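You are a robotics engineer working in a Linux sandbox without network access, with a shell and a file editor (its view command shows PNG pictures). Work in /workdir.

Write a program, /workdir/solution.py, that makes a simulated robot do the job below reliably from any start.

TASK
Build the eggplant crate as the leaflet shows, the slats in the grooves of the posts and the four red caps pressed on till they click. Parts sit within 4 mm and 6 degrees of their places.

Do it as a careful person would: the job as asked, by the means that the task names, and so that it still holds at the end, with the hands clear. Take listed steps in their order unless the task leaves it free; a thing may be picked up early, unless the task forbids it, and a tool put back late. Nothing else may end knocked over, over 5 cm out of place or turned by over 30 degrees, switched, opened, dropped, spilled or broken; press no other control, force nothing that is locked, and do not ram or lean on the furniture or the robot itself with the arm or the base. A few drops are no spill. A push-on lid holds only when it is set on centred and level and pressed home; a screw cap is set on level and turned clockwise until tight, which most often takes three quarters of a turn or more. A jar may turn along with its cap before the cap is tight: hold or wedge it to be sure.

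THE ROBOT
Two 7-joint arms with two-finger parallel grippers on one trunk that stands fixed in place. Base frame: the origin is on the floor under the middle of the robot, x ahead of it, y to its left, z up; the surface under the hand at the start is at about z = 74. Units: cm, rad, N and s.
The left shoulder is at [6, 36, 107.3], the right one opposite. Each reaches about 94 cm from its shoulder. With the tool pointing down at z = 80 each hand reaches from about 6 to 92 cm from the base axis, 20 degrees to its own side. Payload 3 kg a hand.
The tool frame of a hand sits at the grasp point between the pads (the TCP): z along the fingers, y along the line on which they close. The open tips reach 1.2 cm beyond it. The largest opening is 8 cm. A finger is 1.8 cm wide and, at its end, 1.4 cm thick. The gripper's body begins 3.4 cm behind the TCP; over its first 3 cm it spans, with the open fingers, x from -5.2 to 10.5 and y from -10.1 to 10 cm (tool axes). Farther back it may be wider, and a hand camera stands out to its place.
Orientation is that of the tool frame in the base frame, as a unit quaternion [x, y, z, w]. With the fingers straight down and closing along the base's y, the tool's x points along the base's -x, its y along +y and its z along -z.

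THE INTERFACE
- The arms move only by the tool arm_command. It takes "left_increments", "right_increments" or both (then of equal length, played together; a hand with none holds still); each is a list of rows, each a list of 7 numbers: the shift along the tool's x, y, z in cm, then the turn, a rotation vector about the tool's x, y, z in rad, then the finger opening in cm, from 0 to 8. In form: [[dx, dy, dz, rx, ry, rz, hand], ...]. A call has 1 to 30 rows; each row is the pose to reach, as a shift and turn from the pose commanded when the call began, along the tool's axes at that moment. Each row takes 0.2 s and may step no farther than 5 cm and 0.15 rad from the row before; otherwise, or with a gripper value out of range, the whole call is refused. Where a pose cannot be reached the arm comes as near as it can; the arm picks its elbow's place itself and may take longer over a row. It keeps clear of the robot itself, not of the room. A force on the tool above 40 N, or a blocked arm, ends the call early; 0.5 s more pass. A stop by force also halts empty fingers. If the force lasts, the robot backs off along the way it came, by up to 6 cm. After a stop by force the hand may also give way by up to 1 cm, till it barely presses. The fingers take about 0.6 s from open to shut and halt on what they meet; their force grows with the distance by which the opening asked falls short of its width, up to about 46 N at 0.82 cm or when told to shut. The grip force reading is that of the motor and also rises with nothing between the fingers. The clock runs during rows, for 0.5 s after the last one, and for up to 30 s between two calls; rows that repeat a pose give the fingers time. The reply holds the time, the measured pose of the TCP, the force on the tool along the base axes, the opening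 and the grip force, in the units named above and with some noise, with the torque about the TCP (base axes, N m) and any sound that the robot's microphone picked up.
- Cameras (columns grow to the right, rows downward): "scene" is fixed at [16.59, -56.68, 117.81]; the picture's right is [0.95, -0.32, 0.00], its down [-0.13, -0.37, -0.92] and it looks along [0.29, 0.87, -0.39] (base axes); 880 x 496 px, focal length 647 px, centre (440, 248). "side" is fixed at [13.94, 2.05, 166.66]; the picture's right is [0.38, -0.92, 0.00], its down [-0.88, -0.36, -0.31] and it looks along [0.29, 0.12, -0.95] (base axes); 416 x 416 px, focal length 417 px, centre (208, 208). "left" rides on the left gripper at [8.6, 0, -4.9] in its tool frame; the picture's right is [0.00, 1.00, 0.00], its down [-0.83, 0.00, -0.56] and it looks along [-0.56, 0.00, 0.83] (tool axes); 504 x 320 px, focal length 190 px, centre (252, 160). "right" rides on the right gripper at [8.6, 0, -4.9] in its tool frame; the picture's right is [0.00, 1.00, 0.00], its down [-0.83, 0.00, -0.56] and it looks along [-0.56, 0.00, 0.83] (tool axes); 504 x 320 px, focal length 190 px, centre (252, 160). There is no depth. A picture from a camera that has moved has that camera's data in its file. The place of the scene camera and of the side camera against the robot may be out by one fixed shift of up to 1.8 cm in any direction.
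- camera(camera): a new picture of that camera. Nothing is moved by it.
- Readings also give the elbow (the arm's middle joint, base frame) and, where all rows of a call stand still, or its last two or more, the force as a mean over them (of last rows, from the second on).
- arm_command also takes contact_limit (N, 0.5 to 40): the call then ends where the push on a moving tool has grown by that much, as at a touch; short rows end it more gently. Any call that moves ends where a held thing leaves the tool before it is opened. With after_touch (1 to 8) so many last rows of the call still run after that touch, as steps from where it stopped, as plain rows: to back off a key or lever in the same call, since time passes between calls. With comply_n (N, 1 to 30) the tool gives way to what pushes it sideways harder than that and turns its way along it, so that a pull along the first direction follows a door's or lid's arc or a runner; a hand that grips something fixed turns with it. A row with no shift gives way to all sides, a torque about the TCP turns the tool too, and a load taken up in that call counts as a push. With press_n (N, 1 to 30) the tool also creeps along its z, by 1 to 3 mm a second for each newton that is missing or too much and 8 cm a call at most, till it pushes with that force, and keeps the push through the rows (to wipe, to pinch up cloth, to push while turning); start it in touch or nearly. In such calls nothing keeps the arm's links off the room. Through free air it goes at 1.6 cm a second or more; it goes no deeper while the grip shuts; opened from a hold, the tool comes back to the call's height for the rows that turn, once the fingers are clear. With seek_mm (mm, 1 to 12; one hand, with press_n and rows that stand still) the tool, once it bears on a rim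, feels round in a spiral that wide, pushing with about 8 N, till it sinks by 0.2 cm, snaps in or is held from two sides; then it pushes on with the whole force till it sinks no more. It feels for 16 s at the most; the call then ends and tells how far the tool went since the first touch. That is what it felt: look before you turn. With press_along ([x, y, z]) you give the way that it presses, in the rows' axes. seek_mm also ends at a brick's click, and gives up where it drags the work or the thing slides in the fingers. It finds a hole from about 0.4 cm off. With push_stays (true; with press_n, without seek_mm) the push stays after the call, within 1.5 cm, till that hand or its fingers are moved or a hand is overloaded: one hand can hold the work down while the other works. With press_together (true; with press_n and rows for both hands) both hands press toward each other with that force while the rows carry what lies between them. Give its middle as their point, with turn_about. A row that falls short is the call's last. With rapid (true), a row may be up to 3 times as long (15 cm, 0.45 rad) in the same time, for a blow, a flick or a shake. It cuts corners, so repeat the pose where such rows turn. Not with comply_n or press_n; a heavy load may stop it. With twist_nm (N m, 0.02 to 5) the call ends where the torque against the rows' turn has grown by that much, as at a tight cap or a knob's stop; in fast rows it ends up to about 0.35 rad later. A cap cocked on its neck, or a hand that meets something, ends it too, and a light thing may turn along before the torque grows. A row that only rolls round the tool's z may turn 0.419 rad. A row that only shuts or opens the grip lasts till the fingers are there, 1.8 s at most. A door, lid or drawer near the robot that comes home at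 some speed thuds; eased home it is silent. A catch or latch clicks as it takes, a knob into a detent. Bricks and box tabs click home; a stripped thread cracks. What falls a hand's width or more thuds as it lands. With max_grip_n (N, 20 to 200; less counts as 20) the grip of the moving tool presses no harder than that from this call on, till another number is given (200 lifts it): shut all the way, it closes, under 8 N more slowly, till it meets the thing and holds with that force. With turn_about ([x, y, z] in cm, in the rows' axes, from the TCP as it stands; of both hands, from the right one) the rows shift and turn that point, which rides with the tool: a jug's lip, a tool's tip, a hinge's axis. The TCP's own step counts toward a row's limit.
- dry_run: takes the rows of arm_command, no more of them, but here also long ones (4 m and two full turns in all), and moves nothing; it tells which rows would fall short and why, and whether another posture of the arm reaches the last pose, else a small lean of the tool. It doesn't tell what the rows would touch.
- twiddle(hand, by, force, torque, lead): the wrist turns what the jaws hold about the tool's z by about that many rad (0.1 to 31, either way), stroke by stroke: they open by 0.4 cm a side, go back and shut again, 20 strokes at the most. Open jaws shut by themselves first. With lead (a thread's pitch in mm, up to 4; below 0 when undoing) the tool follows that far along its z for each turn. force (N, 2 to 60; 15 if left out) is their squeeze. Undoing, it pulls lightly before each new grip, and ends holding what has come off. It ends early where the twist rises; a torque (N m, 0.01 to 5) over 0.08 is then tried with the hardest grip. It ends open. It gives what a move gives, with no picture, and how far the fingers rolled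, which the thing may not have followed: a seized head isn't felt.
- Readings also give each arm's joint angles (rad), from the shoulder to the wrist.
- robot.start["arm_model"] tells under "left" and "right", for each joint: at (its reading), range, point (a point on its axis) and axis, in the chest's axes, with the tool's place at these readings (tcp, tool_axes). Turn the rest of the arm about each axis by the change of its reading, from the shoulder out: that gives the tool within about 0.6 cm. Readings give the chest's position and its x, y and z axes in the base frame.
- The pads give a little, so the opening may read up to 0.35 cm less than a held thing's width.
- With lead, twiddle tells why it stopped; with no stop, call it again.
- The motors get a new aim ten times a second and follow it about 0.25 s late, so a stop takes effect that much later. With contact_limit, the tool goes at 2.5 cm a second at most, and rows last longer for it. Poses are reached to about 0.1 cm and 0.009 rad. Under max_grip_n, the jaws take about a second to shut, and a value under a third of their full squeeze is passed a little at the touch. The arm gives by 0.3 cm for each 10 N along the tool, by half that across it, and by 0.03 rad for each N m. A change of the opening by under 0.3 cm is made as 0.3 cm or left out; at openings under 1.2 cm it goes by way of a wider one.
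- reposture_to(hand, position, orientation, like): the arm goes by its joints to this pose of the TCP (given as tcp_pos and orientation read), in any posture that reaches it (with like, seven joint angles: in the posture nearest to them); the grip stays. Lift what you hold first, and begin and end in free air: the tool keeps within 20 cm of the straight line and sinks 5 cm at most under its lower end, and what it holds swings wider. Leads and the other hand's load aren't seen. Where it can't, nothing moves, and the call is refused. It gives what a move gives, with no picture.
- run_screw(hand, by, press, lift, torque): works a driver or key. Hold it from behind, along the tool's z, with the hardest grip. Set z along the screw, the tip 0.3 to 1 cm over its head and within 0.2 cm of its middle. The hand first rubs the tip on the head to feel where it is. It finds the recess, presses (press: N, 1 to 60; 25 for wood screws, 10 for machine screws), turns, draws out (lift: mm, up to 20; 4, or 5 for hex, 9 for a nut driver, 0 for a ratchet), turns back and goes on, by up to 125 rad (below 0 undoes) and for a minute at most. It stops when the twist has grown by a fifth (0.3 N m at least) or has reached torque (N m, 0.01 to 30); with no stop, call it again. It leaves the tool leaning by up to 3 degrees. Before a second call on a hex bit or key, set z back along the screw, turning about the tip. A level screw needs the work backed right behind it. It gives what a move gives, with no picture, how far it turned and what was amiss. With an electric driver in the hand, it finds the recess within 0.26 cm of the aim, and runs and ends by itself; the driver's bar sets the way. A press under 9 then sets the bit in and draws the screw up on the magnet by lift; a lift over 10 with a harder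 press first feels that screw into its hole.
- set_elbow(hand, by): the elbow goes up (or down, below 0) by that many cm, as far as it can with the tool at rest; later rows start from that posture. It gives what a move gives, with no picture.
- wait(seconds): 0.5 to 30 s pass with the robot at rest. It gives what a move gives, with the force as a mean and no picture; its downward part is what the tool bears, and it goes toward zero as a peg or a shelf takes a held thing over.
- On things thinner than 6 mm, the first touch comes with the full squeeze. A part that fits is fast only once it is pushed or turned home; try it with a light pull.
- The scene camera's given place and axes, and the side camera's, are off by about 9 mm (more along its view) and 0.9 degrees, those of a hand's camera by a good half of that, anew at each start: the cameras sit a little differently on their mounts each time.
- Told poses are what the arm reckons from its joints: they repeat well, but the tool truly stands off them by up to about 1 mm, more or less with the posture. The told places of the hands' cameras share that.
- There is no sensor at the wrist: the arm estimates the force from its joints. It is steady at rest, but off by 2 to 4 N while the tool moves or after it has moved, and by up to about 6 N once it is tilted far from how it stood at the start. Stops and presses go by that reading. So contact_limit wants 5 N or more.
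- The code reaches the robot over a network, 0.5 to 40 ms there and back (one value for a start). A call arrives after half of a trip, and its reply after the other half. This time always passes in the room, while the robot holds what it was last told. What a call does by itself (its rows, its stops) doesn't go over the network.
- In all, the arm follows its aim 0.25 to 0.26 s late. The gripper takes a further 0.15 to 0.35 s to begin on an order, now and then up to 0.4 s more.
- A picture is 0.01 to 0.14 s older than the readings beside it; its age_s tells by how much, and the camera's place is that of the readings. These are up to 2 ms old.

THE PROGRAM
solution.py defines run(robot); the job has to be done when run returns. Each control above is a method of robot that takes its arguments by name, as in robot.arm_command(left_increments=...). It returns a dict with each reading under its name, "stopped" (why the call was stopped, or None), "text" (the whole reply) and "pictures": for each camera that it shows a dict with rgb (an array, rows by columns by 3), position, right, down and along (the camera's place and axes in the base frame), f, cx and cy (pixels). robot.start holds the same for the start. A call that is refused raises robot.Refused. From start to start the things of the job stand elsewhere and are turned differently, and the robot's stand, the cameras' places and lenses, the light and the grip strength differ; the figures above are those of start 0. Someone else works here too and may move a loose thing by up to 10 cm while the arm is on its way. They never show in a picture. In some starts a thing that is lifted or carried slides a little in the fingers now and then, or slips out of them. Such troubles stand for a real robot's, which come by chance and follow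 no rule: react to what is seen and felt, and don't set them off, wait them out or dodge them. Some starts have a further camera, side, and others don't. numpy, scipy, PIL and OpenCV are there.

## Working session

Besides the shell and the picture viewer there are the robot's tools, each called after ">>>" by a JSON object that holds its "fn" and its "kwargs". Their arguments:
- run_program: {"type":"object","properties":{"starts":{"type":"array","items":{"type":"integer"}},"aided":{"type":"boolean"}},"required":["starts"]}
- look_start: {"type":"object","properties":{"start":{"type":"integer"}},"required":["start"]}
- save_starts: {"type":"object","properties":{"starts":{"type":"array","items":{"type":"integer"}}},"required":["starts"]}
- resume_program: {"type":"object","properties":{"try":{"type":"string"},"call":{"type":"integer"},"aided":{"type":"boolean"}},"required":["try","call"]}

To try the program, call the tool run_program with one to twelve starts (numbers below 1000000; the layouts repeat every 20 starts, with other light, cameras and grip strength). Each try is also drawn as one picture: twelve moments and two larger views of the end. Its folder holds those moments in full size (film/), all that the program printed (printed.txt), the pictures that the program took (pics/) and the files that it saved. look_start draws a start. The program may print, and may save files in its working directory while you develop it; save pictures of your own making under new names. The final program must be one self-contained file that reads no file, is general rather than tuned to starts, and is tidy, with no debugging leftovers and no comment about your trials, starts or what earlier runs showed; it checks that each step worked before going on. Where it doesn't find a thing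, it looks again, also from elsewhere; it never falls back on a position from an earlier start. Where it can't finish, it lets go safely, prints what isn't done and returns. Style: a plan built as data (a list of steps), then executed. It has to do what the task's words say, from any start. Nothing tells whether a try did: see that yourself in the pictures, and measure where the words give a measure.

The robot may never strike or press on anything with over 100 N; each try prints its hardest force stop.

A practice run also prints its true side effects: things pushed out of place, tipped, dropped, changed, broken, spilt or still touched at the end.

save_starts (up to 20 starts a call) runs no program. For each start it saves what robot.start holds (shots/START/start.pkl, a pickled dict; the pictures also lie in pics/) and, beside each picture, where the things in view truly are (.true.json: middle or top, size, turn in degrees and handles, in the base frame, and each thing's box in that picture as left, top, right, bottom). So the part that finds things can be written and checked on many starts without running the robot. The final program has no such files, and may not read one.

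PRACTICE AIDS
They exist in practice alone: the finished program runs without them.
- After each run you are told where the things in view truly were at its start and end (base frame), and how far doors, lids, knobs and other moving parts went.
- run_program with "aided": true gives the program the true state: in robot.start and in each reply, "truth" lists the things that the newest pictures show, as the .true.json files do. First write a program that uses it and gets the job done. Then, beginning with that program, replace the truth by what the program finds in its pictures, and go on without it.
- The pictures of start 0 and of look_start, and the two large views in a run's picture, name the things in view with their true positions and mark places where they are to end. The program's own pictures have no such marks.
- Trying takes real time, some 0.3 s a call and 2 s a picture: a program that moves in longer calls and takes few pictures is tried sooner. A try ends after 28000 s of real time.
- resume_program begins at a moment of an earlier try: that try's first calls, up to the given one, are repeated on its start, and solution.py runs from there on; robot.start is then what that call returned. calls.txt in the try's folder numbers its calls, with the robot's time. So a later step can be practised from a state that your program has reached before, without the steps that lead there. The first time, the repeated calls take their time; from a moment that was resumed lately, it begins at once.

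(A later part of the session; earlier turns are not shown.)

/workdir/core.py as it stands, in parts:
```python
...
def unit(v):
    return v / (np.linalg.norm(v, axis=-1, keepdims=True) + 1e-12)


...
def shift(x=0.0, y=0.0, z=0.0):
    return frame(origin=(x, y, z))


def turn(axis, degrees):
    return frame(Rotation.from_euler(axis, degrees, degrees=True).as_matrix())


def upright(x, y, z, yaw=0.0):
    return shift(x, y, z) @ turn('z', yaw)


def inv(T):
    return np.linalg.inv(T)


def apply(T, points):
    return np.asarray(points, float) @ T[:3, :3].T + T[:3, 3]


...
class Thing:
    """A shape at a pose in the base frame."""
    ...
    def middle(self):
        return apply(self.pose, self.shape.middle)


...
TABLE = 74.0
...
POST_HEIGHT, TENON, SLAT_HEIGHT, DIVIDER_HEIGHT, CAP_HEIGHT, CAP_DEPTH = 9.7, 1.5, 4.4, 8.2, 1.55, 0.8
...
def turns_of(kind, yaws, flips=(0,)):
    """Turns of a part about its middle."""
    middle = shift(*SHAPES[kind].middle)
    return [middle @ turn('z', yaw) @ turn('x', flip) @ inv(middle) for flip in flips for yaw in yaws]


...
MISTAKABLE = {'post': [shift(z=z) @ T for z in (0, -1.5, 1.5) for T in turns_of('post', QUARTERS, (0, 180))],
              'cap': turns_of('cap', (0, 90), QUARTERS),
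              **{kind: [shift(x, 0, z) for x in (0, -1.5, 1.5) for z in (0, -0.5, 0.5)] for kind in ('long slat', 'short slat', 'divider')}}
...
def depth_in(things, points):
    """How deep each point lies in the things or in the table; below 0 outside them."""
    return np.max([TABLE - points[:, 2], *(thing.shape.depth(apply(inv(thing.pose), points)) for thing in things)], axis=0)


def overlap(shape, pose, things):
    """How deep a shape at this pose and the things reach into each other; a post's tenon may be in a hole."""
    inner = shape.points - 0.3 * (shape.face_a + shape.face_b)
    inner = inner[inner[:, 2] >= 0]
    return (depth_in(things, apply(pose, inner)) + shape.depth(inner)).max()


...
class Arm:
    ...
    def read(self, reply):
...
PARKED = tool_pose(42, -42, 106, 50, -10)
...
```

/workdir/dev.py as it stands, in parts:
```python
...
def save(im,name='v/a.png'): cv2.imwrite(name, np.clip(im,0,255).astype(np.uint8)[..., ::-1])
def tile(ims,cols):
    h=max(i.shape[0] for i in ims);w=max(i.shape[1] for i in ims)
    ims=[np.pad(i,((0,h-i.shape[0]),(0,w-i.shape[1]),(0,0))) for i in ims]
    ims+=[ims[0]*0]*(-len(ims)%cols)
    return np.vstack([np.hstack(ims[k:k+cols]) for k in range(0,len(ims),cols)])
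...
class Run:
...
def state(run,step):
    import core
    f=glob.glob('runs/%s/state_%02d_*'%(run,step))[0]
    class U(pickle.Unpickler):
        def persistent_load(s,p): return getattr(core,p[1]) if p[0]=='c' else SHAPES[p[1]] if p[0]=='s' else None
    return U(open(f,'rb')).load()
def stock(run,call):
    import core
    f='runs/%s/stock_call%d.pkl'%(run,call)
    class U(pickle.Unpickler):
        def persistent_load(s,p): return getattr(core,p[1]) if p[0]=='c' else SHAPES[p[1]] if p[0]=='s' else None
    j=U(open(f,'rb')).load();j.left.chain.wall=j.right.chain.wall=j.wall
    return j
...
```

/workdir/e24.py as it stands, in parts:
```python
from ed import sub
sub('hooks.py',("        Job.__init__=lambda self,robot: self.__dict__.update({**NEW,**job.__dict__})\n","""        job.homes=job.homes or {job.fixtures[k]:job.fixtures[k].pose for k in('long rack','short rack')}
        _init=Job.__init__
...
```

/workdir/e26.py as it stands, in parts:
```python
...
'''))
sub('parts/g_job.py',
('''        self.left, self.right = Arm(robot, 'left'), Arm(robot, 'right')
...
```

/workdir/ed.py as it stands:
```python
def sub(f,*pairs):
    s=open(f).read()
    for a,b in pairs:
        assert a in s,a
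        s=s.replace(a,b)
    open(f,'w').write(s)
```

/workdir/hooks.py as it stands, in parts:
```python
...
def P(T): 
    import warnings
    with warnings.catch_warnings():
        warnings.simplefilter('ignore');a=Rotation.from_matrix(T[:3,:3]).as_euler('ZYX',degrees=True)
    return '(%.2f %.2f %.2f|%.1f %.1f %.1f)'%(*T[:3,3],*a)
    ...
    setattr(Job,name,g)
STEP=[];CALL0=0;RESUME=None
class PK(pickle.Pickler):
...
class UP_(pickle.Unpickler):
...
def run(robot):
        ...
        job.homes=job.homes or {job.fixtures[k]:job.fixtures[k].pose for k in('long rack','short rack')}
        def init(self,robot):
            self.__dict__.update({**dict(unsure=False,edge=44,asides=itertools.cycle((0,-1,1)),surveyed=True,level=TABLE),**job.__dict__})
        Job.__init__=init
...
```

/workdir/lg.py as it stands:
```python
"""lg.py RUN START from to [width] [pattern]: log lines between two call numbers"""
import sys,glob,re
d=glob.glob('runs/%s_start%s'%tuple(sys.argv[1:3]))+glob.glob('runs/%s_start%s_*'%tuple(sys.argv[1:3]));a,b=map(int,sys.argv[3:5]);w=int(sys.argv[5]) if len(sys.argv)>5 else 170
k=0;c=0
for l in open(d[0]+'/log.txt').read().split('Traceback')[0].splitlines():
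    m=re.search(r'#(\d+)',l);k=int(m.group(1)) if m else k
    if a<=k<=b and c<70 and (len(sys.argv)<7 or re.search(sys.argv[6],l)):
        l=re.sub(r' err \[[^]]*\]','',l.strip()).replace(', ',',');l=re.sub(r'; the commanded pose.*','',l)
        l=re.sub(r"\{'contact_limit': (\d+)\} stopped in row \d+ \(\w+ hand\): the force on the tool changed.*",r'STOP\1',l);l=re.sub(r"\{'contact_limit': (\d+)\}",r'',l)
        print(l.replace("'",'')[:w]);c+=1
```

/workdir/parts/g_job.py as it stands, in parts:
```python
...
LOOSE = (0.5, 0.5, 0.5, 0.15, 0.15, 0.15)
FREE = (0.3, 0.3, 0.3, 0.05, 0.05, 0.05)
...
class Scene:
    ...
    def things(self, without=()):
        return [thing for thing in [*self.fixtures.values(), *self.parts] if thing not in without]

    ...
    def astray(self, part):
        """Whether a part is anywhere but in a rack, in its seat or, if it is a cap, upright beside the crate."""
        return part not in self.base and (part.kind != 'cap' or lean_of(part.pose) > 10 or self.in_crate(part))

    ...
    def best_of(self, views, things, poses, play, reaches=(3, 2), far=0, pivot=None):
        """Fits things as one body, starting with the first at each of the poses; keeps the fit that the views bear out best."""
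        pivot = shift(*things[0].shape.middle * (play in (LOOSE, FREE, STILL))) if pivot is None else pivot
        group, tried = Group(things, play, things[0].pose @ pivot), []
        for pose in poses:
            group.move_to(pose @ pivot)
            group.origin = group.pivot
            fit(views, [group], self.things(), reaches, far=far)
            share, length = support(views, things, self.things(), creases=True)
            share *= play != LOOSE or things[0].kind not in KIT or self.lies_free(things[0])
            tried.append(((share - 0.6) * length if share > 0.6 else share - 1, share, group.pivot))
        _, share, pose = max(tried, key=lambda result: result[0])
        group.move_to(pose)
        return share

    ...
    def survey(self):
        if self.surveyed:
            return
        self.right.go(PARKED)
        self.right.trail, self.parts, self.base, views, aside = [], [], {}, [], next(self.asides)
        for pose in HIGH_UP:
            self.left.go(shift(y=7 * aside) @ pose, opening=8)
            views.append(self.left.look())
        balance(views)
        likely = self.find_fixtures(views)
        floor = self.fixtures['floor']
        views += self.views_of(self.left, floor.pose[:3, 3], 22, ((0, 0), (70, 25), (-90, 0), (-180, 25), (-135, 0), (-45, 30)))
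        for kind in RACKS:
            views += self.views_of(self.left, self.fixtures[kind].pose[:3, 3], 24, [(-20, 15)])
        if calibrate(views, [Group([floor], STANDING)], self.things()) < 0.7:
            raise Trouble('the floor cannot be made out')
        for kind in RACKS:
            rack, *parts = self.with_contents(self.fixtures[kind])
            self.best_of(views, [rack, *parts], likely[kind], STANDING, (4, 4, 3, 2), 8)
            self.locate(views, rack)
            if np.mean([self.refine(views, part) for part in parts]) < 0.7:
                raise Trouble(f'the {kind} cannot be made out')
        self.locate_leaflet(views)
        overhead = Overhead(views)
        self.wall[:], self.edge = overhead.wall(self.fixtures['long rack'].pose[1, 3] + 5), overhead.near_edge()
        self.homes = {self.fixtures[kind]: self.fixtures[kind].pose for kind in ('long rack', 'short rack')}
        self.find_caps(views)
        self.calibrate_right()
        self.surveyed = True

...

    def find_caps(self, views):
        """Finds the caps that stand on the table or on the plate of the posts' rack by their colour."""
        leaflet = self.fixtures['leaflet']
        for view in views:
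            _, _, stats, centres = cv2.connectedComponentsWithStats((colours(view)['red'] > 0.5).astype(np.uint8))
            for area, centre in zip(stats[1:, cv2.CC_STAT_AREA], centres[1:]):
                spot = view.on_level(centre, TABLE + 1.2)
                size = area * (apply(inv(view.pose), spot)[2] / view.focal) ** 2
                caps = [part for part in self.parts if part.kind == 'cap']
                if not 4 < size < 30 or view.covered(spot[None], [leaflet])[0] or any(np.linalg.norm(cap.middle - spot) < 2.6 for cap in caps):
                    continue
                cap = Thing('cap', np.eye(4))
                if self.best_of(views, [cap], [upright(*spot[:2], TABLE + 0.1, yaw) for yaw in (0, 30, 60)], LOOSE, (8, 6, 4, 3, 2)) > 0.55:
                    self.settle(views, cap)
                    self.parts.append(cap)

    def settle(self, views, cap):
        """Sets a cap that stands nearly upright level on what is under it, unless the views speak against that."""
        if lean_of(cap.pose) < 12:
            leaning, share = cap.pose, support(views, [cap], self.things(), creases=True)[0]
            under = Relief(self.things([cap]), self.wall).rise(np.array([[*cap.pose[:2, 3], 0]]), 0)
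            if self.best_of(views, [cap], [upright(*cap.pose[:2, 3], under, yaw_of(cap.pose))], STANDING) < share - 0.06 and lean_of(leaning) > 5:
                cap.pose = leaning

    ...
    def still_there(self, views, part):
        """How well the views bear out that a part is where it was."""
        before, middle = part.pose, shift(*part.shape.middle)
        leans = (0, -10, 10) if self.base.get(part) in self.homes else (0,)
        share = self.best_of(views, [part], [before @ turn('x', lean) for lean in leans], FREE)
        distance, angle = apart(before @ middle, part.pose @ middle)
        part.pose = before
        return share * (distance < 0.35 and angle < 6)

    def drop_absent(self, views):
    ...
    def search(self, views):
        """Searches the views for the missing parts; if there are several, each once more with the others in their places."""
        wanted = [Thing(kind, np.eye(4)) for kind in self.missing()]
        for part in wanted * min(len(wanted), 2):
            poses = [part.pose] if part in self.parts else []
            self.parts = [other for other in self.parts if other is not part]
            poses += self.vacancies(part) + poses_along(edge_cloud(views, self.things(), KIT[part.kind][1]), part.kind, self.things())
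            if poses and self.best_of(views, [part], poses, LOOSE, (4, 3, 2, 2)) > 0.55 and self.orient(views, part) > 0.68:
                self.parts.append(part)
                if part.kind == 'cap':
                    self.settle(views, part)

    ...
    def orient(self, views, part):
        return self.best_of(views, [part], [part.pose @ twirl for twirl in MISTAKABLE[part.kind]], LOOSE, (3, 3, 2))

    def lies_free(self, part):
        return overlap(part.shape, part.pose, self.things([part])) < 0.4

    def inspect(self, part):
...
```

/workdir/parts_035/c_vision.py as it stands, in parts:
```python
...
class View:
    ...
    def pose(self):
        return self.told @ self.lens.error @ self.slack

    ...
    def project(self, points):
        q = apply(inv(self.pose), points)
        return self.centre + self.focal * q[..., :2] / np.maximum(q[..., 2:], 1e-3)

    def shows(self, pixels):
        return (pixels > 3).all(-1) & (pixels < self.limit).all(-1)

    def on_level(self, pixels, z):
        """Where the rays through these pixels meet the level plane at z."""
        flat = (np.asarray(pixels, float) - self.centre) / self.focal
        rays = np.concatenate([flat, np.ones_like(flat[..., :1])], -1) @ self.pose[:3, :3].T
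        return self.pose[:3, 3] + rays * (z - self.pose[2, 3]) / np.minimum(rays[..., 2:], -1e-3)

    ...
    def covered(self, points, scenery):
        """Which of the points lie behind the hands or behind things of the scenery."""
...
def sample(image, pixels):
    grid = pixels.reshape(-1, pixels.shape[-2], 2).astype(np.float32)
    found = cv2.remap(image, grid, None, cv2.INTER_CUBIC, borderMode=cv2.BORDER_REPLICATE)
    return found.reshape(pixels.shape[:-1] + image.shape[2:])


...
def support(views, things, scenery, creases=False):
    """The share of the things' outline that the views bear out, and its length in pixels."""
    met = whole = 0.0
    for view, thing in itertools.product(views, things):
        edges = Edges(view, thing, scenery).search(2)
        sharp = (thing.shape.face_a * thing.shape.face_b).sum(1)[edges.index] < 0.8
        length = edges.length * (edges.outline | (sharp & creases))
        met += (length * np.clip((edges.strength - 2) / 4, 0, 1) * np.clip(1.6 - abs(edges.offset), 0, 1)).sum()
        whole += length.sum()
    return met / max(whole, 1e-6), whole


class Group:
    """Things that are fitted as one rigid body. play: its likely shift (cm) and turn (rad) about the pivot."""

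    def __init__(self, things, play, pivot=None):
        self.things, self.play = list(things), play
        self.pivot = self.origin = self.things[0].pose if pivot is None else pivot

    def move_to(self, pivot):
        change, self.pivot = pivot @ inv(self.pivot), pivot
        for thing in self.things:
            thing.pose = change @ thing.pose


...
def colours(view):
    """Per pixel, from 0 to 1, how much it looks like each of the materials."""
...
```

```bash
cd /workdir && cat > /tmp/e6.py <<'E'
import sys;sys.path.insert(0,'/workdir')
from ed import sub
sub('parts/c_vision.py',
('''class Group:
''','''def is_reversed(views, cap, scenery):
    """Whether most views show the uneven shades of a socket where the cap's top should be, or a plain face where its socket should."""
    votes = 0
    for view, (z, side) in itertools.product(views, ((CAP_HEIGHT, 1), (0, -1))):
        points = apply(cap.pose, np.c_[np.mgrid[-1.25:1.25:11j, -1.25:1.25:11j].reshape(2, -1).T, np.full(121, z)])
        to_eye, pixels = view.pose[:3, 3] - points.mean(0), view.project(points)
        facing = side * unit(to_eye) @ cap.pose[:3, 2]
        if facing > 0.3 and np.linalg.norm(to_eye) < 32 and view.shows(pixels).all() and view.covered(points, {*scenery} - {cap}).mean() < 0.05:
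            dark, middling, bright = np.percentile(sample(view.soft, pixels[None])[0, :, 0], (10, 50, 90))
            votes += side * np.sign((bright - dark) * facing - 0.17 * middling)
    return votes > 0


class Group:
'''))
sub('parts/g_job.py',
('''        part.pose = before
        return share * (distance < 0.35 and angle < 6)
''','''        part.pose = before
        return share * (distance < 0.35 and angle < 6 and not (part.kind == 'cap' and is_reversed(views, part, self.things())))
'''),
('''        return self.best_of(views, [part], [part.pose @ twirl for twirl in MISTAKABLE[part.kind]], LOOSE, (3, 3, 2))
''','''        """Tries the ways in which a part could lie that look nearly the same. Gives how well the views bear it out."""
        share = self.best_of(views, [part], [part.pose @ twirl for twirl in MISTAKABLE[part.kind]], LOOSE, (3, 3, 2))
        if part.kind == 'cap' and is_reversed(views, part, self.things()):
            self.best_of(views, [part], [part.pose @ turns_of('cap', (0,), (180,))[0]], FREE)
        return share
'''))
E
python /tmp/e6.py; python build.py; cat > t93.py <<'E'
from t91 import *
j=state('037_start155',18);j.left.chain.wall=j.wall
j.parts=[p for p in j.parts if p.kind!='cap' or p in j.seated.values()]
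for ks,seed in (((404,407,410,413,416),413),((389,392,395,398,401),395),((469,472,475,478,481,485,488),481),((556,559,562,565,568,572,575),568),((758,761,764,767,770),770)):
    vs=[view(k) for k in ks];v=view(seed)
    n,lab,st,cen=cv2.connectedComponentsWithStats((colours(v)['red']>0.5).astype(np.uint8))
    i=1+np.argmin(np.linalg.norm(cen[1:]-(252,150),axis=1)+1000*(st[1:,4]<60));spot=v.on_level(cen[i],TABLE+1.3)
    cap=Thing('cap',np.eye(4));j.parts.append(cap);m=shift(*cap.shape.middle)
    poses=[shift(*spot[:2],TABLE+(1.53 if t==90 else 0.8))@turn('z',y)@turn('y',t)@inv(m) for y in range(0,180,15) for t in (0,90)]
    j.best_of(vs,[cap],poses,LOOSE,(6,4,3,2),6);print(P(cap.pose),'still %.2f'%j.still_there(vs,cap),end=' -> ')
    s=j.orient(vs,cap);print(P(cap.pose),cap.pose[:3,2].round(1),'%.2f'%s,'still %.2f'%j.still_there(vs,cap))
    j.parts.remove(cap)
E
python t93.py 2>&1 | tail
```

```text
(59.40 37.47 75.67|-58.3 88.1 -138.4) still 0.83 -> (59.66 39.01 75.63|170.5 1.4 -89.4) [-0.2 -1.   0. ] 0.83 still 0.78
(59.48 37.45 75.64|-110.8 87.4 166.8) still 0.00 -> (59.69 39.00 75.61|170.8 -1.2 -89.2) [-0.2 -1.   0. ] 0.81 still 0.77
(41.19 -4.09 73.69|0.6 -1.5 5.6) still 0.00 -> (41.19 -4.27 75.30|90.4 -6.0 178.7) [ 0.   0.1 -1. ] 0.78 still 0.63
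(41.19 -3.83 73.70|-8.4 -1.2 0.9) still 0.00 -> (41.14 -3.90 75.35|75.7 -1.1 179.5) [ 0.  0. -1.] 0.54 still 0.53
(39.69 -9.98 73.79|83.9 -4.4 4.9) still 0.00 -> (39.85 -10.18 75.53|85.3 -4.6 -174.1) [-0.1  0.1 -1. ] 0.75 still 0.68
```

```bash
cd /workdir && cat build.py; python - <<'E'
import sys;sys.path.insert(0,'/workdir')
from ed import sub
sub('hooks.py',("        def init(self,robot):\n","        if REREAD:\n            for a in (job.left,job.right): a.load=None;a.read(robot.start);a.aim=a.came_from=a.pose;a.opening=min(a.width,8);a.trail=[]\n            job.right.trail=[PARKED];job.unsure=True\n        def init(self,robot):\n"),("STEP=[];CALL0=0;RESUME=None","STEP=[];CALL0=0;RESUME=None;REREAD=False"))
E
ls runs/037_start150 runs/037_start155 | grep -E 'state_1[78]'; python - <<'E'
from dev import *
for r,s in (('037_start150',18),('037_start155',17)):
    j=state(r,s);print([(p.middle.round(1).tolist(),p in j.seated.values()) for p in j.parts if p.kind=='cap'])
E
python build.py hooks.py runs/037_start150/$(ls runs/037_start150 | grep state_18) "REREAD=True"; tail -n 3 runs/036_start150/calls.txt
```

```text
import sys,glob
src=''.join(open(f).read() for f in sorted(glob.glob('parts/[a-y]_*.py')))
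open('core.py','w').write(src)
for extra in sys.argv[1:]:
    if extra.endswith('.pkl'):
        import zlib,base64,re
        k,c=0,int(re.findall(r'call(\d+)',extra)[0])
        src+='\nRESUME=(%d,%r);CALL0=%d\n'%(k,base64.b64encode(zlib.compress(open(extra,'rb').read())),c)
    elif '=' in extra: src+='\n'+extra+'\n'
    else: src+='\n\n'+open(extra).read()
open('solution.py','w').write(src)
state_17_call393.pkl
state_18_call412.pkl
state_17_call836.pkl
state_18_call855.pkl
[([54.4, 24.4, 85.5], True), ([43.5, 4.5, 85.5], True), ([33.4, 43.1, 74.8], False), ([55.9, 5.4, 85.5], True)]
[([56.8, 15.0, 85.5], True), ([69.2, 15.8, 85.5], True), ([41.3, 47.7, 74.8], False), ([54.8, 58.2, 74.8], False)]
616 1204.5 s camera
617 1214.9 s dry_run
618 1217.8 s arm_command
```

>>> {"fn": "resume_program", "kwargs": {"try": "036_start150", "call": 618, "aided": true}}

```text
start 150: the program ran to its end; ended at 2033 s after 405 calls; force stops 0; side effects: none; picture: runs/038_start150/film.png
truly, at the start (base frame, cm): crate floor middle [49.2, 14.4, 75.6], turned -86.0 degrees; corner post middle [36.8, 23.3, 80.1], turned -90.0 degrees; corner post middle [36.8, 17.9, 80.1], turned 0.0 degrees; corner post middle [36.8, 12.5, 80.1], turned -90.0 degrees; corner post middle [36.8, 7.1, 80.1], turned 180.0 degrees; long slat middle [46.6, 46.6, 77.0], turned 9.0 degrees; short slat middle [52.2, -3.5, 77.0], turned 32.0 degrees; long slat middle [47.1, 43.2, 77.0], turned 9.0 degrees; short slat middle [54.0, -6.4, 77.0], turned 32.0 degrees; long slat middle [47.7, 39.9, 77.0], turned 9.0 degrees; short slat middle [55.8, -9.3, 77.0], turned 32.0 degrees; long slat middle [48.2, 36.5, 77.0], turned 9.0 degrees; short slat middle [57.6, -12.2,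 77.0], turned 32.0 degrees; divider middle [59.3, -15.1, 78.9], turned 32.0 degrees; corner cap middle [26.8, 13.8, 75.0], turned 45.0 degrees; corner cap middle [33.6, 43.1, 74.8], turned 85.0 degrees
truly, at the end (base frame, cm): crate floor middle [48.8, 14.3, 75.6], turned -88.0 degrees; corner post middle [54.6, 24.1, 80.0], turned 180.0 degrees; corner post middle [43.0, 4.5, 80.0], turned 3.0 degrees; corner post middle [42.2, 23.6, 80.0], turned -88.0 degrees; corner post middle [55.4, 5.0, 80.0], turned 92.0 degrees; long slat middle [42.6, 14.2, 82.4], turned -87.0 degrees; short slat middle [49.2, 4.8, 78.0], turned 2.0 degrees; long slat middle [55.0, 14.5, 82.4], turned -87.0 degrees; short slat middle [48.3, 23.9, 78.0], turned 2.0 degrees; long slat middle [42.6, 14.1, 78.0], turned -87.0 degrees; short slat middle [48.3, 23.9, 82.4], turned 2.0 degrees; long slat middle [55.0, 14.5, 78.0], turned -87.0 degrees; short slat middle [49.3, 4.8, 82.4], turned 2.0 degrees; divider middle [48.8, 14.4, 79.9], turned 2.0 degrees; corner cap middle [54.6, 24.1, 85.6], turned 91.0 degrees; corner cap middle [27.8, 49.8, 74.8], turned 80.0 degrees
Mishap: no cap can be brought to its place
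Mishap: no cap can be brought to its place
Mishap: no cap can be brought to its place
Mishap: no cap can be brought to its place
Mishap: no cap can be brought to its place
Mishap: no cap can be brought to its place
Mishap: no cap can be brought to its place
Mishap: no cap can be brought to its place
Mishap: no cap can be brought to its place
Mishap: no cap can be brought to its place
Not done: cap
time 2222
```

```bash
cd /workdir; python lg.py 038 150 0 90 200 'NOTE|Trouble|^==|choose|thud|OFF|best cap|#[0-9]+ l ' 2>&1 | head -60
```

```text
== restore_racks #0 t 1399
== fit_part (cap,1,1) #0 t 1399
== take_stock #0 t 1399
#1 l (41.91 25.03 105.89|0.2 -0.1 0.1) w 8.01 F [0.58,-0.22,-0.78] ey 30
#4 l (38.85 24.97 93.42|0.2 9.8 0.0) w 8.01 F [0.52,0.6,-0.38] ey 31
truth #5 OFF corner post [43.0,4.5,80.0] d[-0.5,-0.1,0.1] tilt 0; OFF corner post [55.4,5.0,80.0] d[-0.4,-0.5,0.1] tilt 0; OFF short slat [49.2,4.8,78.0] d[-0.5,-0.2,-0.0] tilt 0; OFF long slat [55.0,
#7 l (41.94 24.98 93.75|64.8 19.9 -0.4) w 8.01 F [-0.29,0.99,-1.19] ey 31
#10 l (39.64 28.93 93.04|-60.1 4.9 -0.0) w 8.01 F [1.63,-0.86,-0.98] ey 32
#13 l (43.46 27.59 93.43|-119.9 10.0 0.2) w 8.01 F [0.04,0.19,-0.31] ey 33
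#16 l (43.96 17.99 110.03|-0.1 19.8 0.1) w 8.01 F [0.84,-0.13,-0.77] ey 32
#19 l (60.02 17.95 110.08|-0.3 14.9 -0.3) w 8.01 F [1.01,0.47,0.19] ey 35
best cap (33.46 43.13 74.00|-4.2 0.0 -0.0) d [0.01 -0.00 -0.00|-0.0 0.0 -0.0] 0.02
best cap (65.99 25.98 79.89|12.5 -32.8 92.3) d [-1.48 23.97 -4.80|91.7 62.7 99.1] 0.57
best cap (66.06 25.97 79.86|10.5 -34.7 93.0) d [0.04 -0.06 0.02|-0.4 -1.6 1.9] 0.59
#22 l (44.86 14.33 94.88|0.0 10.0 0.2) w 8.01 F [0.55,-0.28,0.11] ey 32
#25 l (48.49 13.95 95.27|64.8 19.8 -0.3) w 8.01 F [0.27,0.51,-1.08] ey 33
#28 l (45.97 19.06 94.45|-59.8 4.9 0.1) w 8.01 F [0.75,-0.04,-0.19] ey 32
#31 l (50.66 17.66 94.85|-120.0 10.1 0.1) w 8.01 F [-0.16,-1.03,-0.93] ey 32
#34 l (47.46 14.29 95.21|-179.9 25.1 0.2) w 8.01 F [1.35,-1.05,-0.03] ey 32
best cap (68.59 17.36 79.67|132.5 17.4 61.6) d [7.22 26.25 -5.02|47.0 -68.1 -130.5] 0.76
best cap (69.42 18.44 80.45|132.4 16.8 -117.9) d [-0.00 0.08 1.57|-179.5 -0.7 -0.5] 0.77
#38 l (68.86 17.89 97.74|0.0 10.0 0.0) w 8.01 F [0.81,0.3,-0.15] ey 33
#41 l (69.76 19.42 102.12|65.0 20.1 -0.0) w 8.01 F [0.01,-0.25,-1.67] ey 34
#44 l (68.45 18.90 100.73|-59.7 5.0 -0.2) w 8.01 F [0.55,0.26,-0.68] ey 34
#47 l (69.11 18.01 100.51|-120.0 10.2 0.0) w 8.01 F [0.68,0.32,0.32] ey 35
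best cap (69.43 18.43 80.45|132.4 16.8 -117.9) d [-0.02 0.01 -0.00|0.0 0.1 -0.0] 0.51
best cap (69.55 17.41 80.32|13.1 57.8 -122.9) d [-0.75 0.04 0.71|69.6 69.7 69.4] 0.62
NOTE stock: missing [] astray [(cap,[69.1,18.0,80.1],107)]
NOTE choose: none [(cap,(69.55 17.41 80.32|13.1 57.8 -122.9))]
== drag cap  #48 t 1480
== unbuild cap #48 t 1481
== pull_away cap #48 t 1486
== slide long rack  #48 t 1486
== slide short rack  #48 t 1487
== drag cap  #48 t 1487
== drag cap  #48 t 1488
choose: none []
!! Trouble in fit_part no cap can be brought to its place
== recover #48 t 1491
== take_stock #48 t 1491
#49 l (69.08 18.00 104.09|-119.9 10.2 0.1) w 8.01 F [1.05,-0.44,-0.74] ey 35
#51 l (66.01 17.93 93.42|0.0 9.9 0.1) w 8.01 F [0.7,-0.13,-0.5] ey 33
#54 l (69.06 17.97 100.79|64.9 20.0 -0.1) w 8.01 F [0.86,-0.51,-1.03] ey 34
#57 l (66.74 21.88 100.18|-60.1 4.9 -0.0) w 8.01 F [1.16,-1.16,-0.68] ey 35
#60 l (70.57 20.57 103.85|-119.9 9.8 0.1) w 8.01 F [0.89,-0.57,-1.11] ey 35
#63 l (67.51 17.92 93.65|180.0 25.0 -0.1) w 8.01 F [0.86,-0.48,-0.18] ey 36
#67 l (43.95 17.94 110.02|-0.2 19.8 -0.0) w 8.01 F [0.44,0.05,-0.04] ey 30
#70 l (59.96 17.97 110.02|0.0 14.9 0.1) w 8.01 F [0.54,0.54,0.22] ey 35
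best cap (69.54 17.39 80.29|13.2 57.7 -122.9) d [0.02 0.03 -0.00|-0.0 -0.0 -0.1] 0.52
best cap (69.87 30.51 86.75|-120.3 -58.3 -124.9) d [-5.86 28.02 2.07|-124.6 0.2 -81.7] 0.55
#73 l (44.86 14.28 94.85|-0.0 9.8 -0.1) w 8.01 F [1.21,-0.22,0.31] ey 32
#76 l (48.51 13.84 95.27|65.0 20.1 0.1) w 8.01 F [-0.02,0.98,-0.24] ey 33
#79 l (45.95 19.06 94.44|-59.8 5.0 0.2) w 8.01 F [-0.53,-0.96,-1.11] ey 31
#82 l (50.66 17.60 94.91|-119.9 10.1 0.2) w 8.01 F [0.32,-0.53,-0.35] ey 32
#85 l (47.49 14.24 95.21|-179.8 25.1 0.1) w 8.01 F [0.9,-0.29,-0.8] ey 31
best cap (68.43 17.33 79.91|129.5 22.8 61.9) d [7.25 26.08 -4.76|52.4 -68.8 -134.9] 0.72
best cap (69.34 18.37 80.61|129.6 22.3 -118.0) d [-0.06 -0.00 1.55|-179.9 -0.7 -0.2] 0.76
#89 l (68.76 17.84 97.46|0.0 9.9 0.0) w 8.01 F [0.59,0.15,0.77] ey 34
```

```bash
cd /workdir && cat parts/d_search.py; sed -n '/^def colours/,/^LOOKS/p' parts/c_vision.py | head -40; grep -n -A12 'def overlap\|def depth_in' parts/*.py | cut -d- -f3- | head -40
```

```text
# ------------------------------------------------------------------ finding loose parts

class Edgels:
    """The edges in a view that border on a material and that the scenery doesn't account for."""

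    def __init__(self, view, scenery, material):
        self.view = view
        dx, dy = (cv2.Sobel(100 * np.log(view.soft + 20), cv2.CV_32F, k, 1 - k).astype(np.int16) for k in (1, 0))
        hands = sum(view.mask(hand) for hand in view.hands)
        wanted = cv2.dilate(colours(view)[material], np.ones((5, 5))) > 0.6 + cv2.dilate(hands, np.ones((9, 9)))
        y, x = np.nonzero(wanted & (cv2.Canny(dx, dy, 28, 45, L2gradient=True) > 0))
        slopes = np.stack([dx[y, x], dy[y, x]], axis=2).astype(float)
        pixels, normals = np.c_[x, y].astype(float), unit(slopes[np.arange(len(x)), np.linalg.norm(slopes, axis=2).argmax(1)])
        loose = view.shows(pixels)
        for thing in scenery:
            edges = Edges(view, thing, scenery)
            if len(edges.index):
                near = cKDTree(edges.pixels).query(pixels, 4)[1].clip(0, len(edges.index) - 1)
                way, across = pixels[:, None] - edges.pixels[near], edges.normals[near]
                same = (abs((way * across).sum(2)) < 1.5) & (abs((normals[:, None] * across).sum(2)) > 0.85)
                loose &= ~(same & (np.linalg.norm(way, axis=2) < 2 + edges.length[near])).any(1)
        self.pixels, normals = pixels[loose], normals[loose]
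        self.planes = unit(np.c_[normals, -(normals * (self.pixels - view.centre)).sum(1) / view.focal]) @ view.pose[:3, :3].T
        numbers = np.full(wanted.shape, -1)
        numbers[y[loose], x[loose]] = np.arange(loose.sum())
        gap, nearest = distance_transform_edt(numbers < 0, return_indices=True)
        self.closeness, self.nearest = np.exp(-0.5 * gap ** 2), numbers[tuple(nearest)]

    def meet(self, points):
        """How near each point is seen to an edge, from 0 to 1, and the normal of the plane through that edge and the eye."""
        x, y = np.moveaxis(self.view.project(points).clip(0, self.view.limit).round().astype(int), -1, 0)
        return self.closeness[y, x], self.planes[self.nearest[y, x]]


def edge_cloud(views, scenery, material):
    """Points on unknown edges that several views agree on, and the way that the edge runs at each."""
    seen = [edgels for edgels in (Edgels(view, scenery, material) for view in views) if len(edgels.pixels)]
    heights, cloud = TABLE + np.arange(0, 15, 0.1)[:, None], [np.zeros((0, 6))]
    for edgels in seen:
        points = edgels.view.on_level(edgels.pixels[::1 + len(edgels.pixels) // 1500, None], heights)
        votes = sum(other.meet(points)[0] for other in seen)
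        likely = votes > 3.2
        scatter = sum(w[:, None, None] * n[:, None] * n[..., None] for w, n in (other.meet(points[likely]) for other in seen))
        spread, axes = np.linalg.eigh(scatter)
        votes[likely] -= 12 * spread[:, 0] + 2 * (spread[:, 1] < 0.15)
        tangents = np.zeros_like(points)
        tangents[likely] = axes[..., 0]
        best = np.arange(len(points)), votes.argmax(1)
        cloud.append(np.c_[points[best], tangents[best]][votes[best] > 3.2])
    cloud = np.vstack(cloud)
    leaflet = [thing for thing in scenery if thing.kind == 'leaflet']
    cloud = cloud[(depth_in(scenery, cloud[:, :3]) < -0.22) & ((depth_in(leaflet, cloud[:, :3]) < -0.7) | (cloud[:, 2] < TABLE + 0.8))]
    cloud = cloud[(cloud[:, :2] > TABLE_AREA[0]).all(1) & (cloud[:, :2] < TABLE_AREA[1]).all(1)]
    return cloud[np.unique(np.round(cloud[:, :3] / 0.25), axis=0, return_index=True)[1]]


def depth_in(things, points):
    """How deep each point lies in the things or in the table; below 0 outside them."""
    return np.max([TABLE - points[:, 2], *(thing.shape.depth(apply(inv(thing.pose), points)) for thing in things)], axis=0)


def overlap(shape, pose, things):
    """How deep a shape at this pose and the things reach into each other; a post's tenon may be in a hole."""
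    inner = shape.points - 0.3 * (shape.face_a + shape.face_b)
    inner = inner[inner[:, 2] >= 0]
    return (depth_in(things, apply(pose, inner)) + shape.depth(inner)).max()


@lru_cache(maxsize=None)
def edge_field(kind):
    """Over a grid round the shape: its corner, and the nearest edge's tangent, scaled by how near that is."""
    shape = SHAPES[kind]
    corner = shape.corners.min(0) - 0.6
    grid = np.moveaxis(np.mgrid[tuple(slice(a, b, 0.1) for a, b in zip(corner, shape.corners.max(0) + 0.7))], 0, -1)
    nearest = cKDTree(shape.points).query(grid)[1]
    tangents = shape.tangents[nearest]
    way = grid - shape.points[nearest]
    gap = np.linalg.norm(way - tangents * (way * tangents).sum(-1, keepdims=True).clip(-0.15, 0.15), axis=-1, keepdims=True)
    return corner, tangents * np.exp(-0.5 * (gap / 0.18) ** 2)


def poses_along(cloud, kind, scenery, count=10):
    """The poses of a part that lay its edges through the most points of the cloud."""
    shape, (corner, field) = SHAPES[kind], edge_field(kind)
    lengths = np.bincount(shape.edge, shape.step)[shape.edge]
    anchors = np.flatnonzero(lengths > 0.6 * lengths.max())[::2]
    rolls = Rotation.from_euler('z', np.arange(0, 360, 15)[:, None], degrees=True).as_matrix()
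    turns = (axes_along(shape.tangents[anchors])[:, None] @ rolls).reshape(-1, 3, 3)
    origins = shape.points[anchors].repeat(len(rolls), 0)
    unused, found = np.ones(len(cloud), bool), []
    for _ in range(min(len(cloud), 12)):
        way = cloud[None, :, :3] - cloud[:, None, :3]
        in_line = (np.linalg.norm(np.cross(way, cloud[:, None, 3:]), axis=2) < 0.2 + 0.04 * np.linalg.norm(way, axis=2)) & unused
        in_line &= (abs(cloud[:, 3:] @ cloud[:, 3:].T) > 0.97) & (np.linalg.norm(way, axis=2) < shape.radius)
        run = in_line[in_line.sum(1).argmax()]
        if run.sum() < 4:
            break
        unused &= ~run
        middle = cloud[run, :3].mean(0)
        near = cloud[np.linalg.norm(cloud[:, :3] - middle, axis=1) < 2 * shape.radius]
        near = near[::1 + len(near) // 250]
        axes = axes_along(np.linalg.svd(cloud[run, :3] - middle)[2][:1])[0]
        for sense in (axes, axes * (1, -1, -1)):
            back = turns @ sense.T
            cells = np.round(((near[:, :3] - middle) @ back.transpose(0, 2, 1) + origins[:, None] - corner) / 0.1).astype(int)
            tangents = field[tuple(np.moveaxis(cells.clip(0, np.subtract(field.shape[:3], 1)), -1, 0))]
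            merit = (((near[:, 3:] @ back.transpose(0, 2, 1)) * tangents).sum(2) ** 2).sum(1)
            found += [(merit[k], shift(*middle) @ inv(frame(back[k], origins[k]))) for k in np.argsort(-merit)[:15]]
    poses = []
    for _, pose in sorted(found, key=lambda result: -result[0]):
        corners = apply(pose, shape.corners)
        new = all(cKDTree(apply(other, shape.corners)).query(corners)[0].max() > 0.6 for other in poses)
        if new and len(poses) < count and overlap(shape, pose, scenery) < 0.55:
            poses.append(pose)
    return poses


def axes_along(directions):
    """For each direction, axes whose z runs that way."""
    x = unit(np.cross(directions, np.eye(3)[abs(directions).argmin(1)]))
    return np.stack([x, np.cross(directions, x), directions], axis=2)
def colours(view):
    """Per pixel, from 0 to 1, how much it looks like each of the materials."""
    bright, warm, green = tints(view)
    table = ramp(warm, -0.05, -0.15) * ramp(green, 0.35, 0.25)
    bright = bright - np.median(bright[table > 0.5] if (table > 0.5).any() else bright)
    red = ramp(warm, 0.45, 0.6) * ramp(green, -0.08, -0.18)
    wood = ramp(warm, 0.05, 0.25) * ramp(green, 0.45, 0.3) * (1 - red)
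    return {'table': table, 'red': red, 'wood': wood, 'pale': wood * ramp(bright, -0.8, 0.3), 'dark': wood * ramp(bright, 0.2, -0.2),
            'green': ramp(green, 0.3, 0.45) * ramp(warm, -0.35, -0.2), 'paper': ramp(bright, -0.3, -0.1) * ramp(abs(warm - 0.09), 0.28, 0.18)}


def ring(x0, x1, y0, y1, width=1.2):
    return [(x0 - width, x0, y0, y1), (x1, x1 + width, y0, y1), (x0, x1, y0 - width, y0), (x0, x1, y1, y1 + width)]


def strips(length, places, width=0.7):
    return [(-length / 2, length / 2, y - width / 2, y + width / 2) for y in places]


def slat_rack_look(length, slots):
    top, between = RACK_BED + SLAT_HEIGHT - 0.4, [y + d for y in slots for d in (-1.0, 1.0)]
    beyond = [(a * (length / 2 + 0.4), a * (length / 2 + 1.6), y - 0.35, y + 0.35) for a in SIGNS for y in slots]
    return [('pale', top, 1.5, strips(length, slots)), ('pale', top, -1.0, strips(length, between)), ('pale', top, -0.5, beyond)]


# How the things look from above, the least mistakable first: (material, height, weight, rectangles x0, x1, y0, y1).
LOOKS = {
parts/d_search.py:59:def depth_in(things, points):
    """How deep each point lies in the things or in the table; below 0 outside them."""
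    return np.max([TABLE - points[:, 2], *(thing.shape.depth(apply(inv(thing.pose), points)) for thing in things)], axis=0)


parts/d_search.py:64:def overlap(shape, pose, things):
    """How deep a shape at this pose and the things reach into each other; a post's tenon may be in a hole."""
    inner = shape.points - 0.3 * (shape.face_a + shape.face_b)
    inner = inner[inner[:, 2] >= 0]
    return (depth_in(things, apply(pose, inner)) + shape.depth(inner)).max()


@lru_cache(maxsize=None)
def edge_field(kind):
    """Over a grid round the shape: its corner, and the nearest edge's tangent, scaled by how near that is."""
    shape = SHAPES[kind]
    corner = shape.corners.min(0) - 0.6
    grid = np.moveaxis(np.mgrid[tuple(slice(a, b, 0.1) for a, b in zip(corner, shape.corners.max(0) + 0.7))], 0, -1)
```

```bash
cd /workdir && cat > t94.py <<'E'
from dev import *
r=Run('038_start150');ims=[]
for k in (5,8,11,14,17,20):
    v=r.view(k);im=v.rgb.copy();p=v.project(np.array([[27.8,49.8,74.8]]))[0];print(k,p.round())
    cv2.circle(im,tuple(p.astype(int).clip(-999,999).tolist()),22,(255,255,0),1);cv2.putText(im,str(k),(5,20),0,0.7,(255,255,0),2);ims.append(im)
save(tile(ims,3))
E
python t94.py 2>&1 | tail -6
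```

```text
5 [478.  40.]
8 [395. 253.]
11 [ 265. -215.]
14 [35. 31.]
17 [408.  62.]
20 [447. -67.]
```

View /workdir/v/a.png

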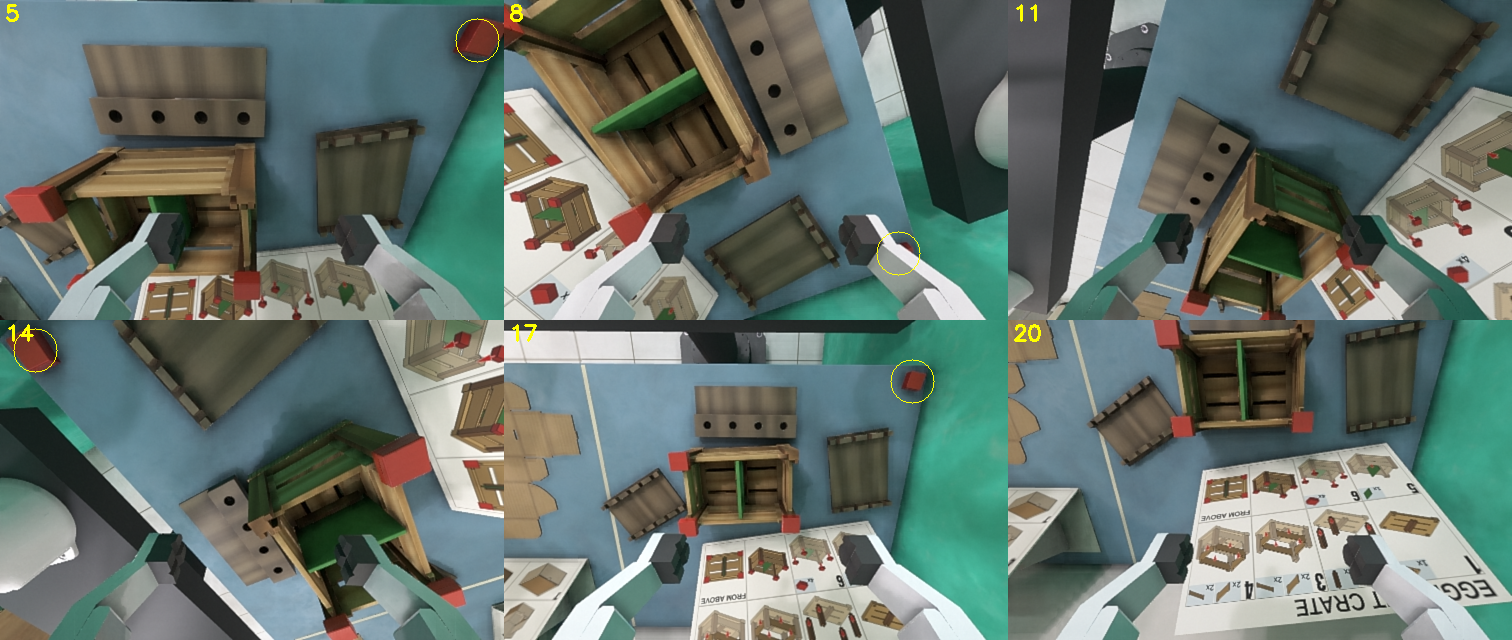

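```bash
cd /workdir && cat > /tmp/e7.py <<'E'
import sys;sys.path.insert(0,'/workdir')
from ed import sub
sub('parts/g_job.py',
('''        self.find_caps(views)
''','''        for cap in self.unknown_caps(views):
            self.settle(views, cap)
            self.parts.append(cap)
'''),
('''    def find_caps(self, views):
        """Finds the caps that stand on the table or on the plate of the posts' rack by their colour."""
        leaflet = self.fixtures['leaflet']
''','''    def unknown_caps(self, views):
        """Finds by their colour the caps, other than those known, that stand on the table or on the plate of the posts' rack."""
        leaflet = self.fixtures['leaflet']
'''),
('''                if not 4 < size < 30 or view.covered(spot[None], [leaflet])[0] or any(np.linalg.norm(cap.middle - spot) < 2.6 for cap in caps):
                    continue
                cap = Thing('cap', np.eye(4))
                if self.best_of(views, [cap], [upright(*spot[:2], TABLE + 0.1, yaw) for yaw in (0, 30, 60)], LOOSE, (8, 6, 4, 3, 2)) > 0.55:
                    self.settle(views, cap)
                    self.parts.append(cap)
''','''                known = view.covered(spot[None], [leaflet, *caps])[0] or any(np.linalg.norm(cap.middle - spot) < 2.6 for cap in caps)
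                cap, poses = Thing('cap', np.eye(4)), [upright(*spot[:2], TABLE + 0.1, yaw) for yaw in (0, 30, 60)]
                if 4 < size < 30 and not known and self.best_of(views, [cap], poses, LOOSE, (8, 6, 4, 3, 2)) > 0.55:
                    yield cap
'''),
('''            if poses and self.best_of(views, [part], poses, LOOSE, (4, 3, 2, 2)) > 0.55''','''            poses += [cap.pose for cap in self.unknown_caps(views)] if part.kind == 'cap' else []
            if poses and self.best_of(views, [part], poses, LOOSE, (4, 3, 2, 2)) > 0.55'''),
('''    def lies_free(self, part):
        return overlap(part.shape, part.pose, self.things([part])) < 0.4
''','''    def could_lie(self, part):
        """Whether a part rests on something other than the leaflet, and doesn't reach into anything."""
        gap = -depth_in(self.things([part, self.fixtures['leaflet']]), apply(part.pose, part.shape.points)).max()
        return gap < 1.0 and overlap(part.shape, part.pose, self.things([part])) < 0.4
'''),
('self.lies_free(things[0])','self.could_lie(things[0])'))
sub('parts/c_vision.py',('return met / max(whole, 1e-6), whole','return met / max(whole, 30), whole'))
E
python /tmp/e7.py; python build.py; cat > t95.py <<'E'
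from dev import *
r=Run('038_start150');j=stock('038_start150',[int(f.split('call')[-1][:-4]) for f in sorted(glob.glob('runs/038_start150/stock_call*'),key=lambda f:(len(f),f))][0])
ph=[p for p in j.parts if j.astray(p)][0]
vs=[r.view(k) for k in (39,42,45,48)];print('phantom',support(vs,[ph],j.things(),True),j.could_lie(ph),apply(inv(j.fixtures['leaflet'].pose),ph.middle))
for ks in ((5,8,11,14,17,20),(23,26,29,32,35,17,20),(17,20)):
    j.parts=[p for p in j.parts if p.kind!='cap' or p in j.seated.values()]
    vs=[r.view(k) for k in ks];t=time.time();j.search(vs);print([P(p.pose) for p in j.parts if p.kind=='cap' and p not in j.seated.values()],'%.1fs'%(time.time()-t))
E
python t95.py 2>&1 | tail -5; grep -n 'find_caps\|lies_free' *.py parts/*.py | grep -v '^t[0-9]\|^e2\|old_job' | head
```

```text
phantom (np.float64(0.6252089674030178), np.float64(35.844360103313235)) False [ 5.37743899 -7.67494576  6.1281824 ]
['(27.66 49.89 74.00|79.3 -0.0 -0.0)'] 6.1s
['(27.57 49.95 74.00|-9.1 -0.0 0.0)'] 6.6s
['(27.69 49.95 74.00|-10.0 0.0 0.0)'] 1.1s
```

```bash
cd /workdir && ls runs | tail -20 && wc -l parts/*.py solution.py && ls runs/037_start150 | head -40
```

```text
033_start143
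033_start144
033_start145
034_start136
035_start136
036_start146
036_start147
036_start148
036_start149
036_start150
036_start151
036_start152
036_start153
036_start154
036_start155
036_start157
036_start158
037_start150
037_start155
038_start150
   154 parts/a_geometry.py
   145 parts/b_kit.py
   356 parts/c_vision.py
   123 parts/d_search.py
   418 parts/e_arm.py
   258 parts/f_plan.py
   869 parts/g_job.py
  2323 solution.py
  4646 total
calls.txt
film
film.png
log.txt
pics
printed.txt
snaps.pkl
solution.py
state_00_call0.pkl
state_01_call42.pkl
state_02_call60.pkl
state_03_call84.pkl
state_04_call112.pkl
state_05_call135.pkl
state_06_call155.pkl
state_07_call179.pkl
state_08_call199.pkl
state_09_call220.pkl
state_10_call240.pkl
state_11_call274.pkl
state_12_call303.pkl
state_13_call327.pkl
state_14_call346.pkl
state_15_call356.pkl
state_16_call374.pkl
state_17_call393.pkl
state_18_call412.pkl
state_20_call429.pkl
tape.pkl
```

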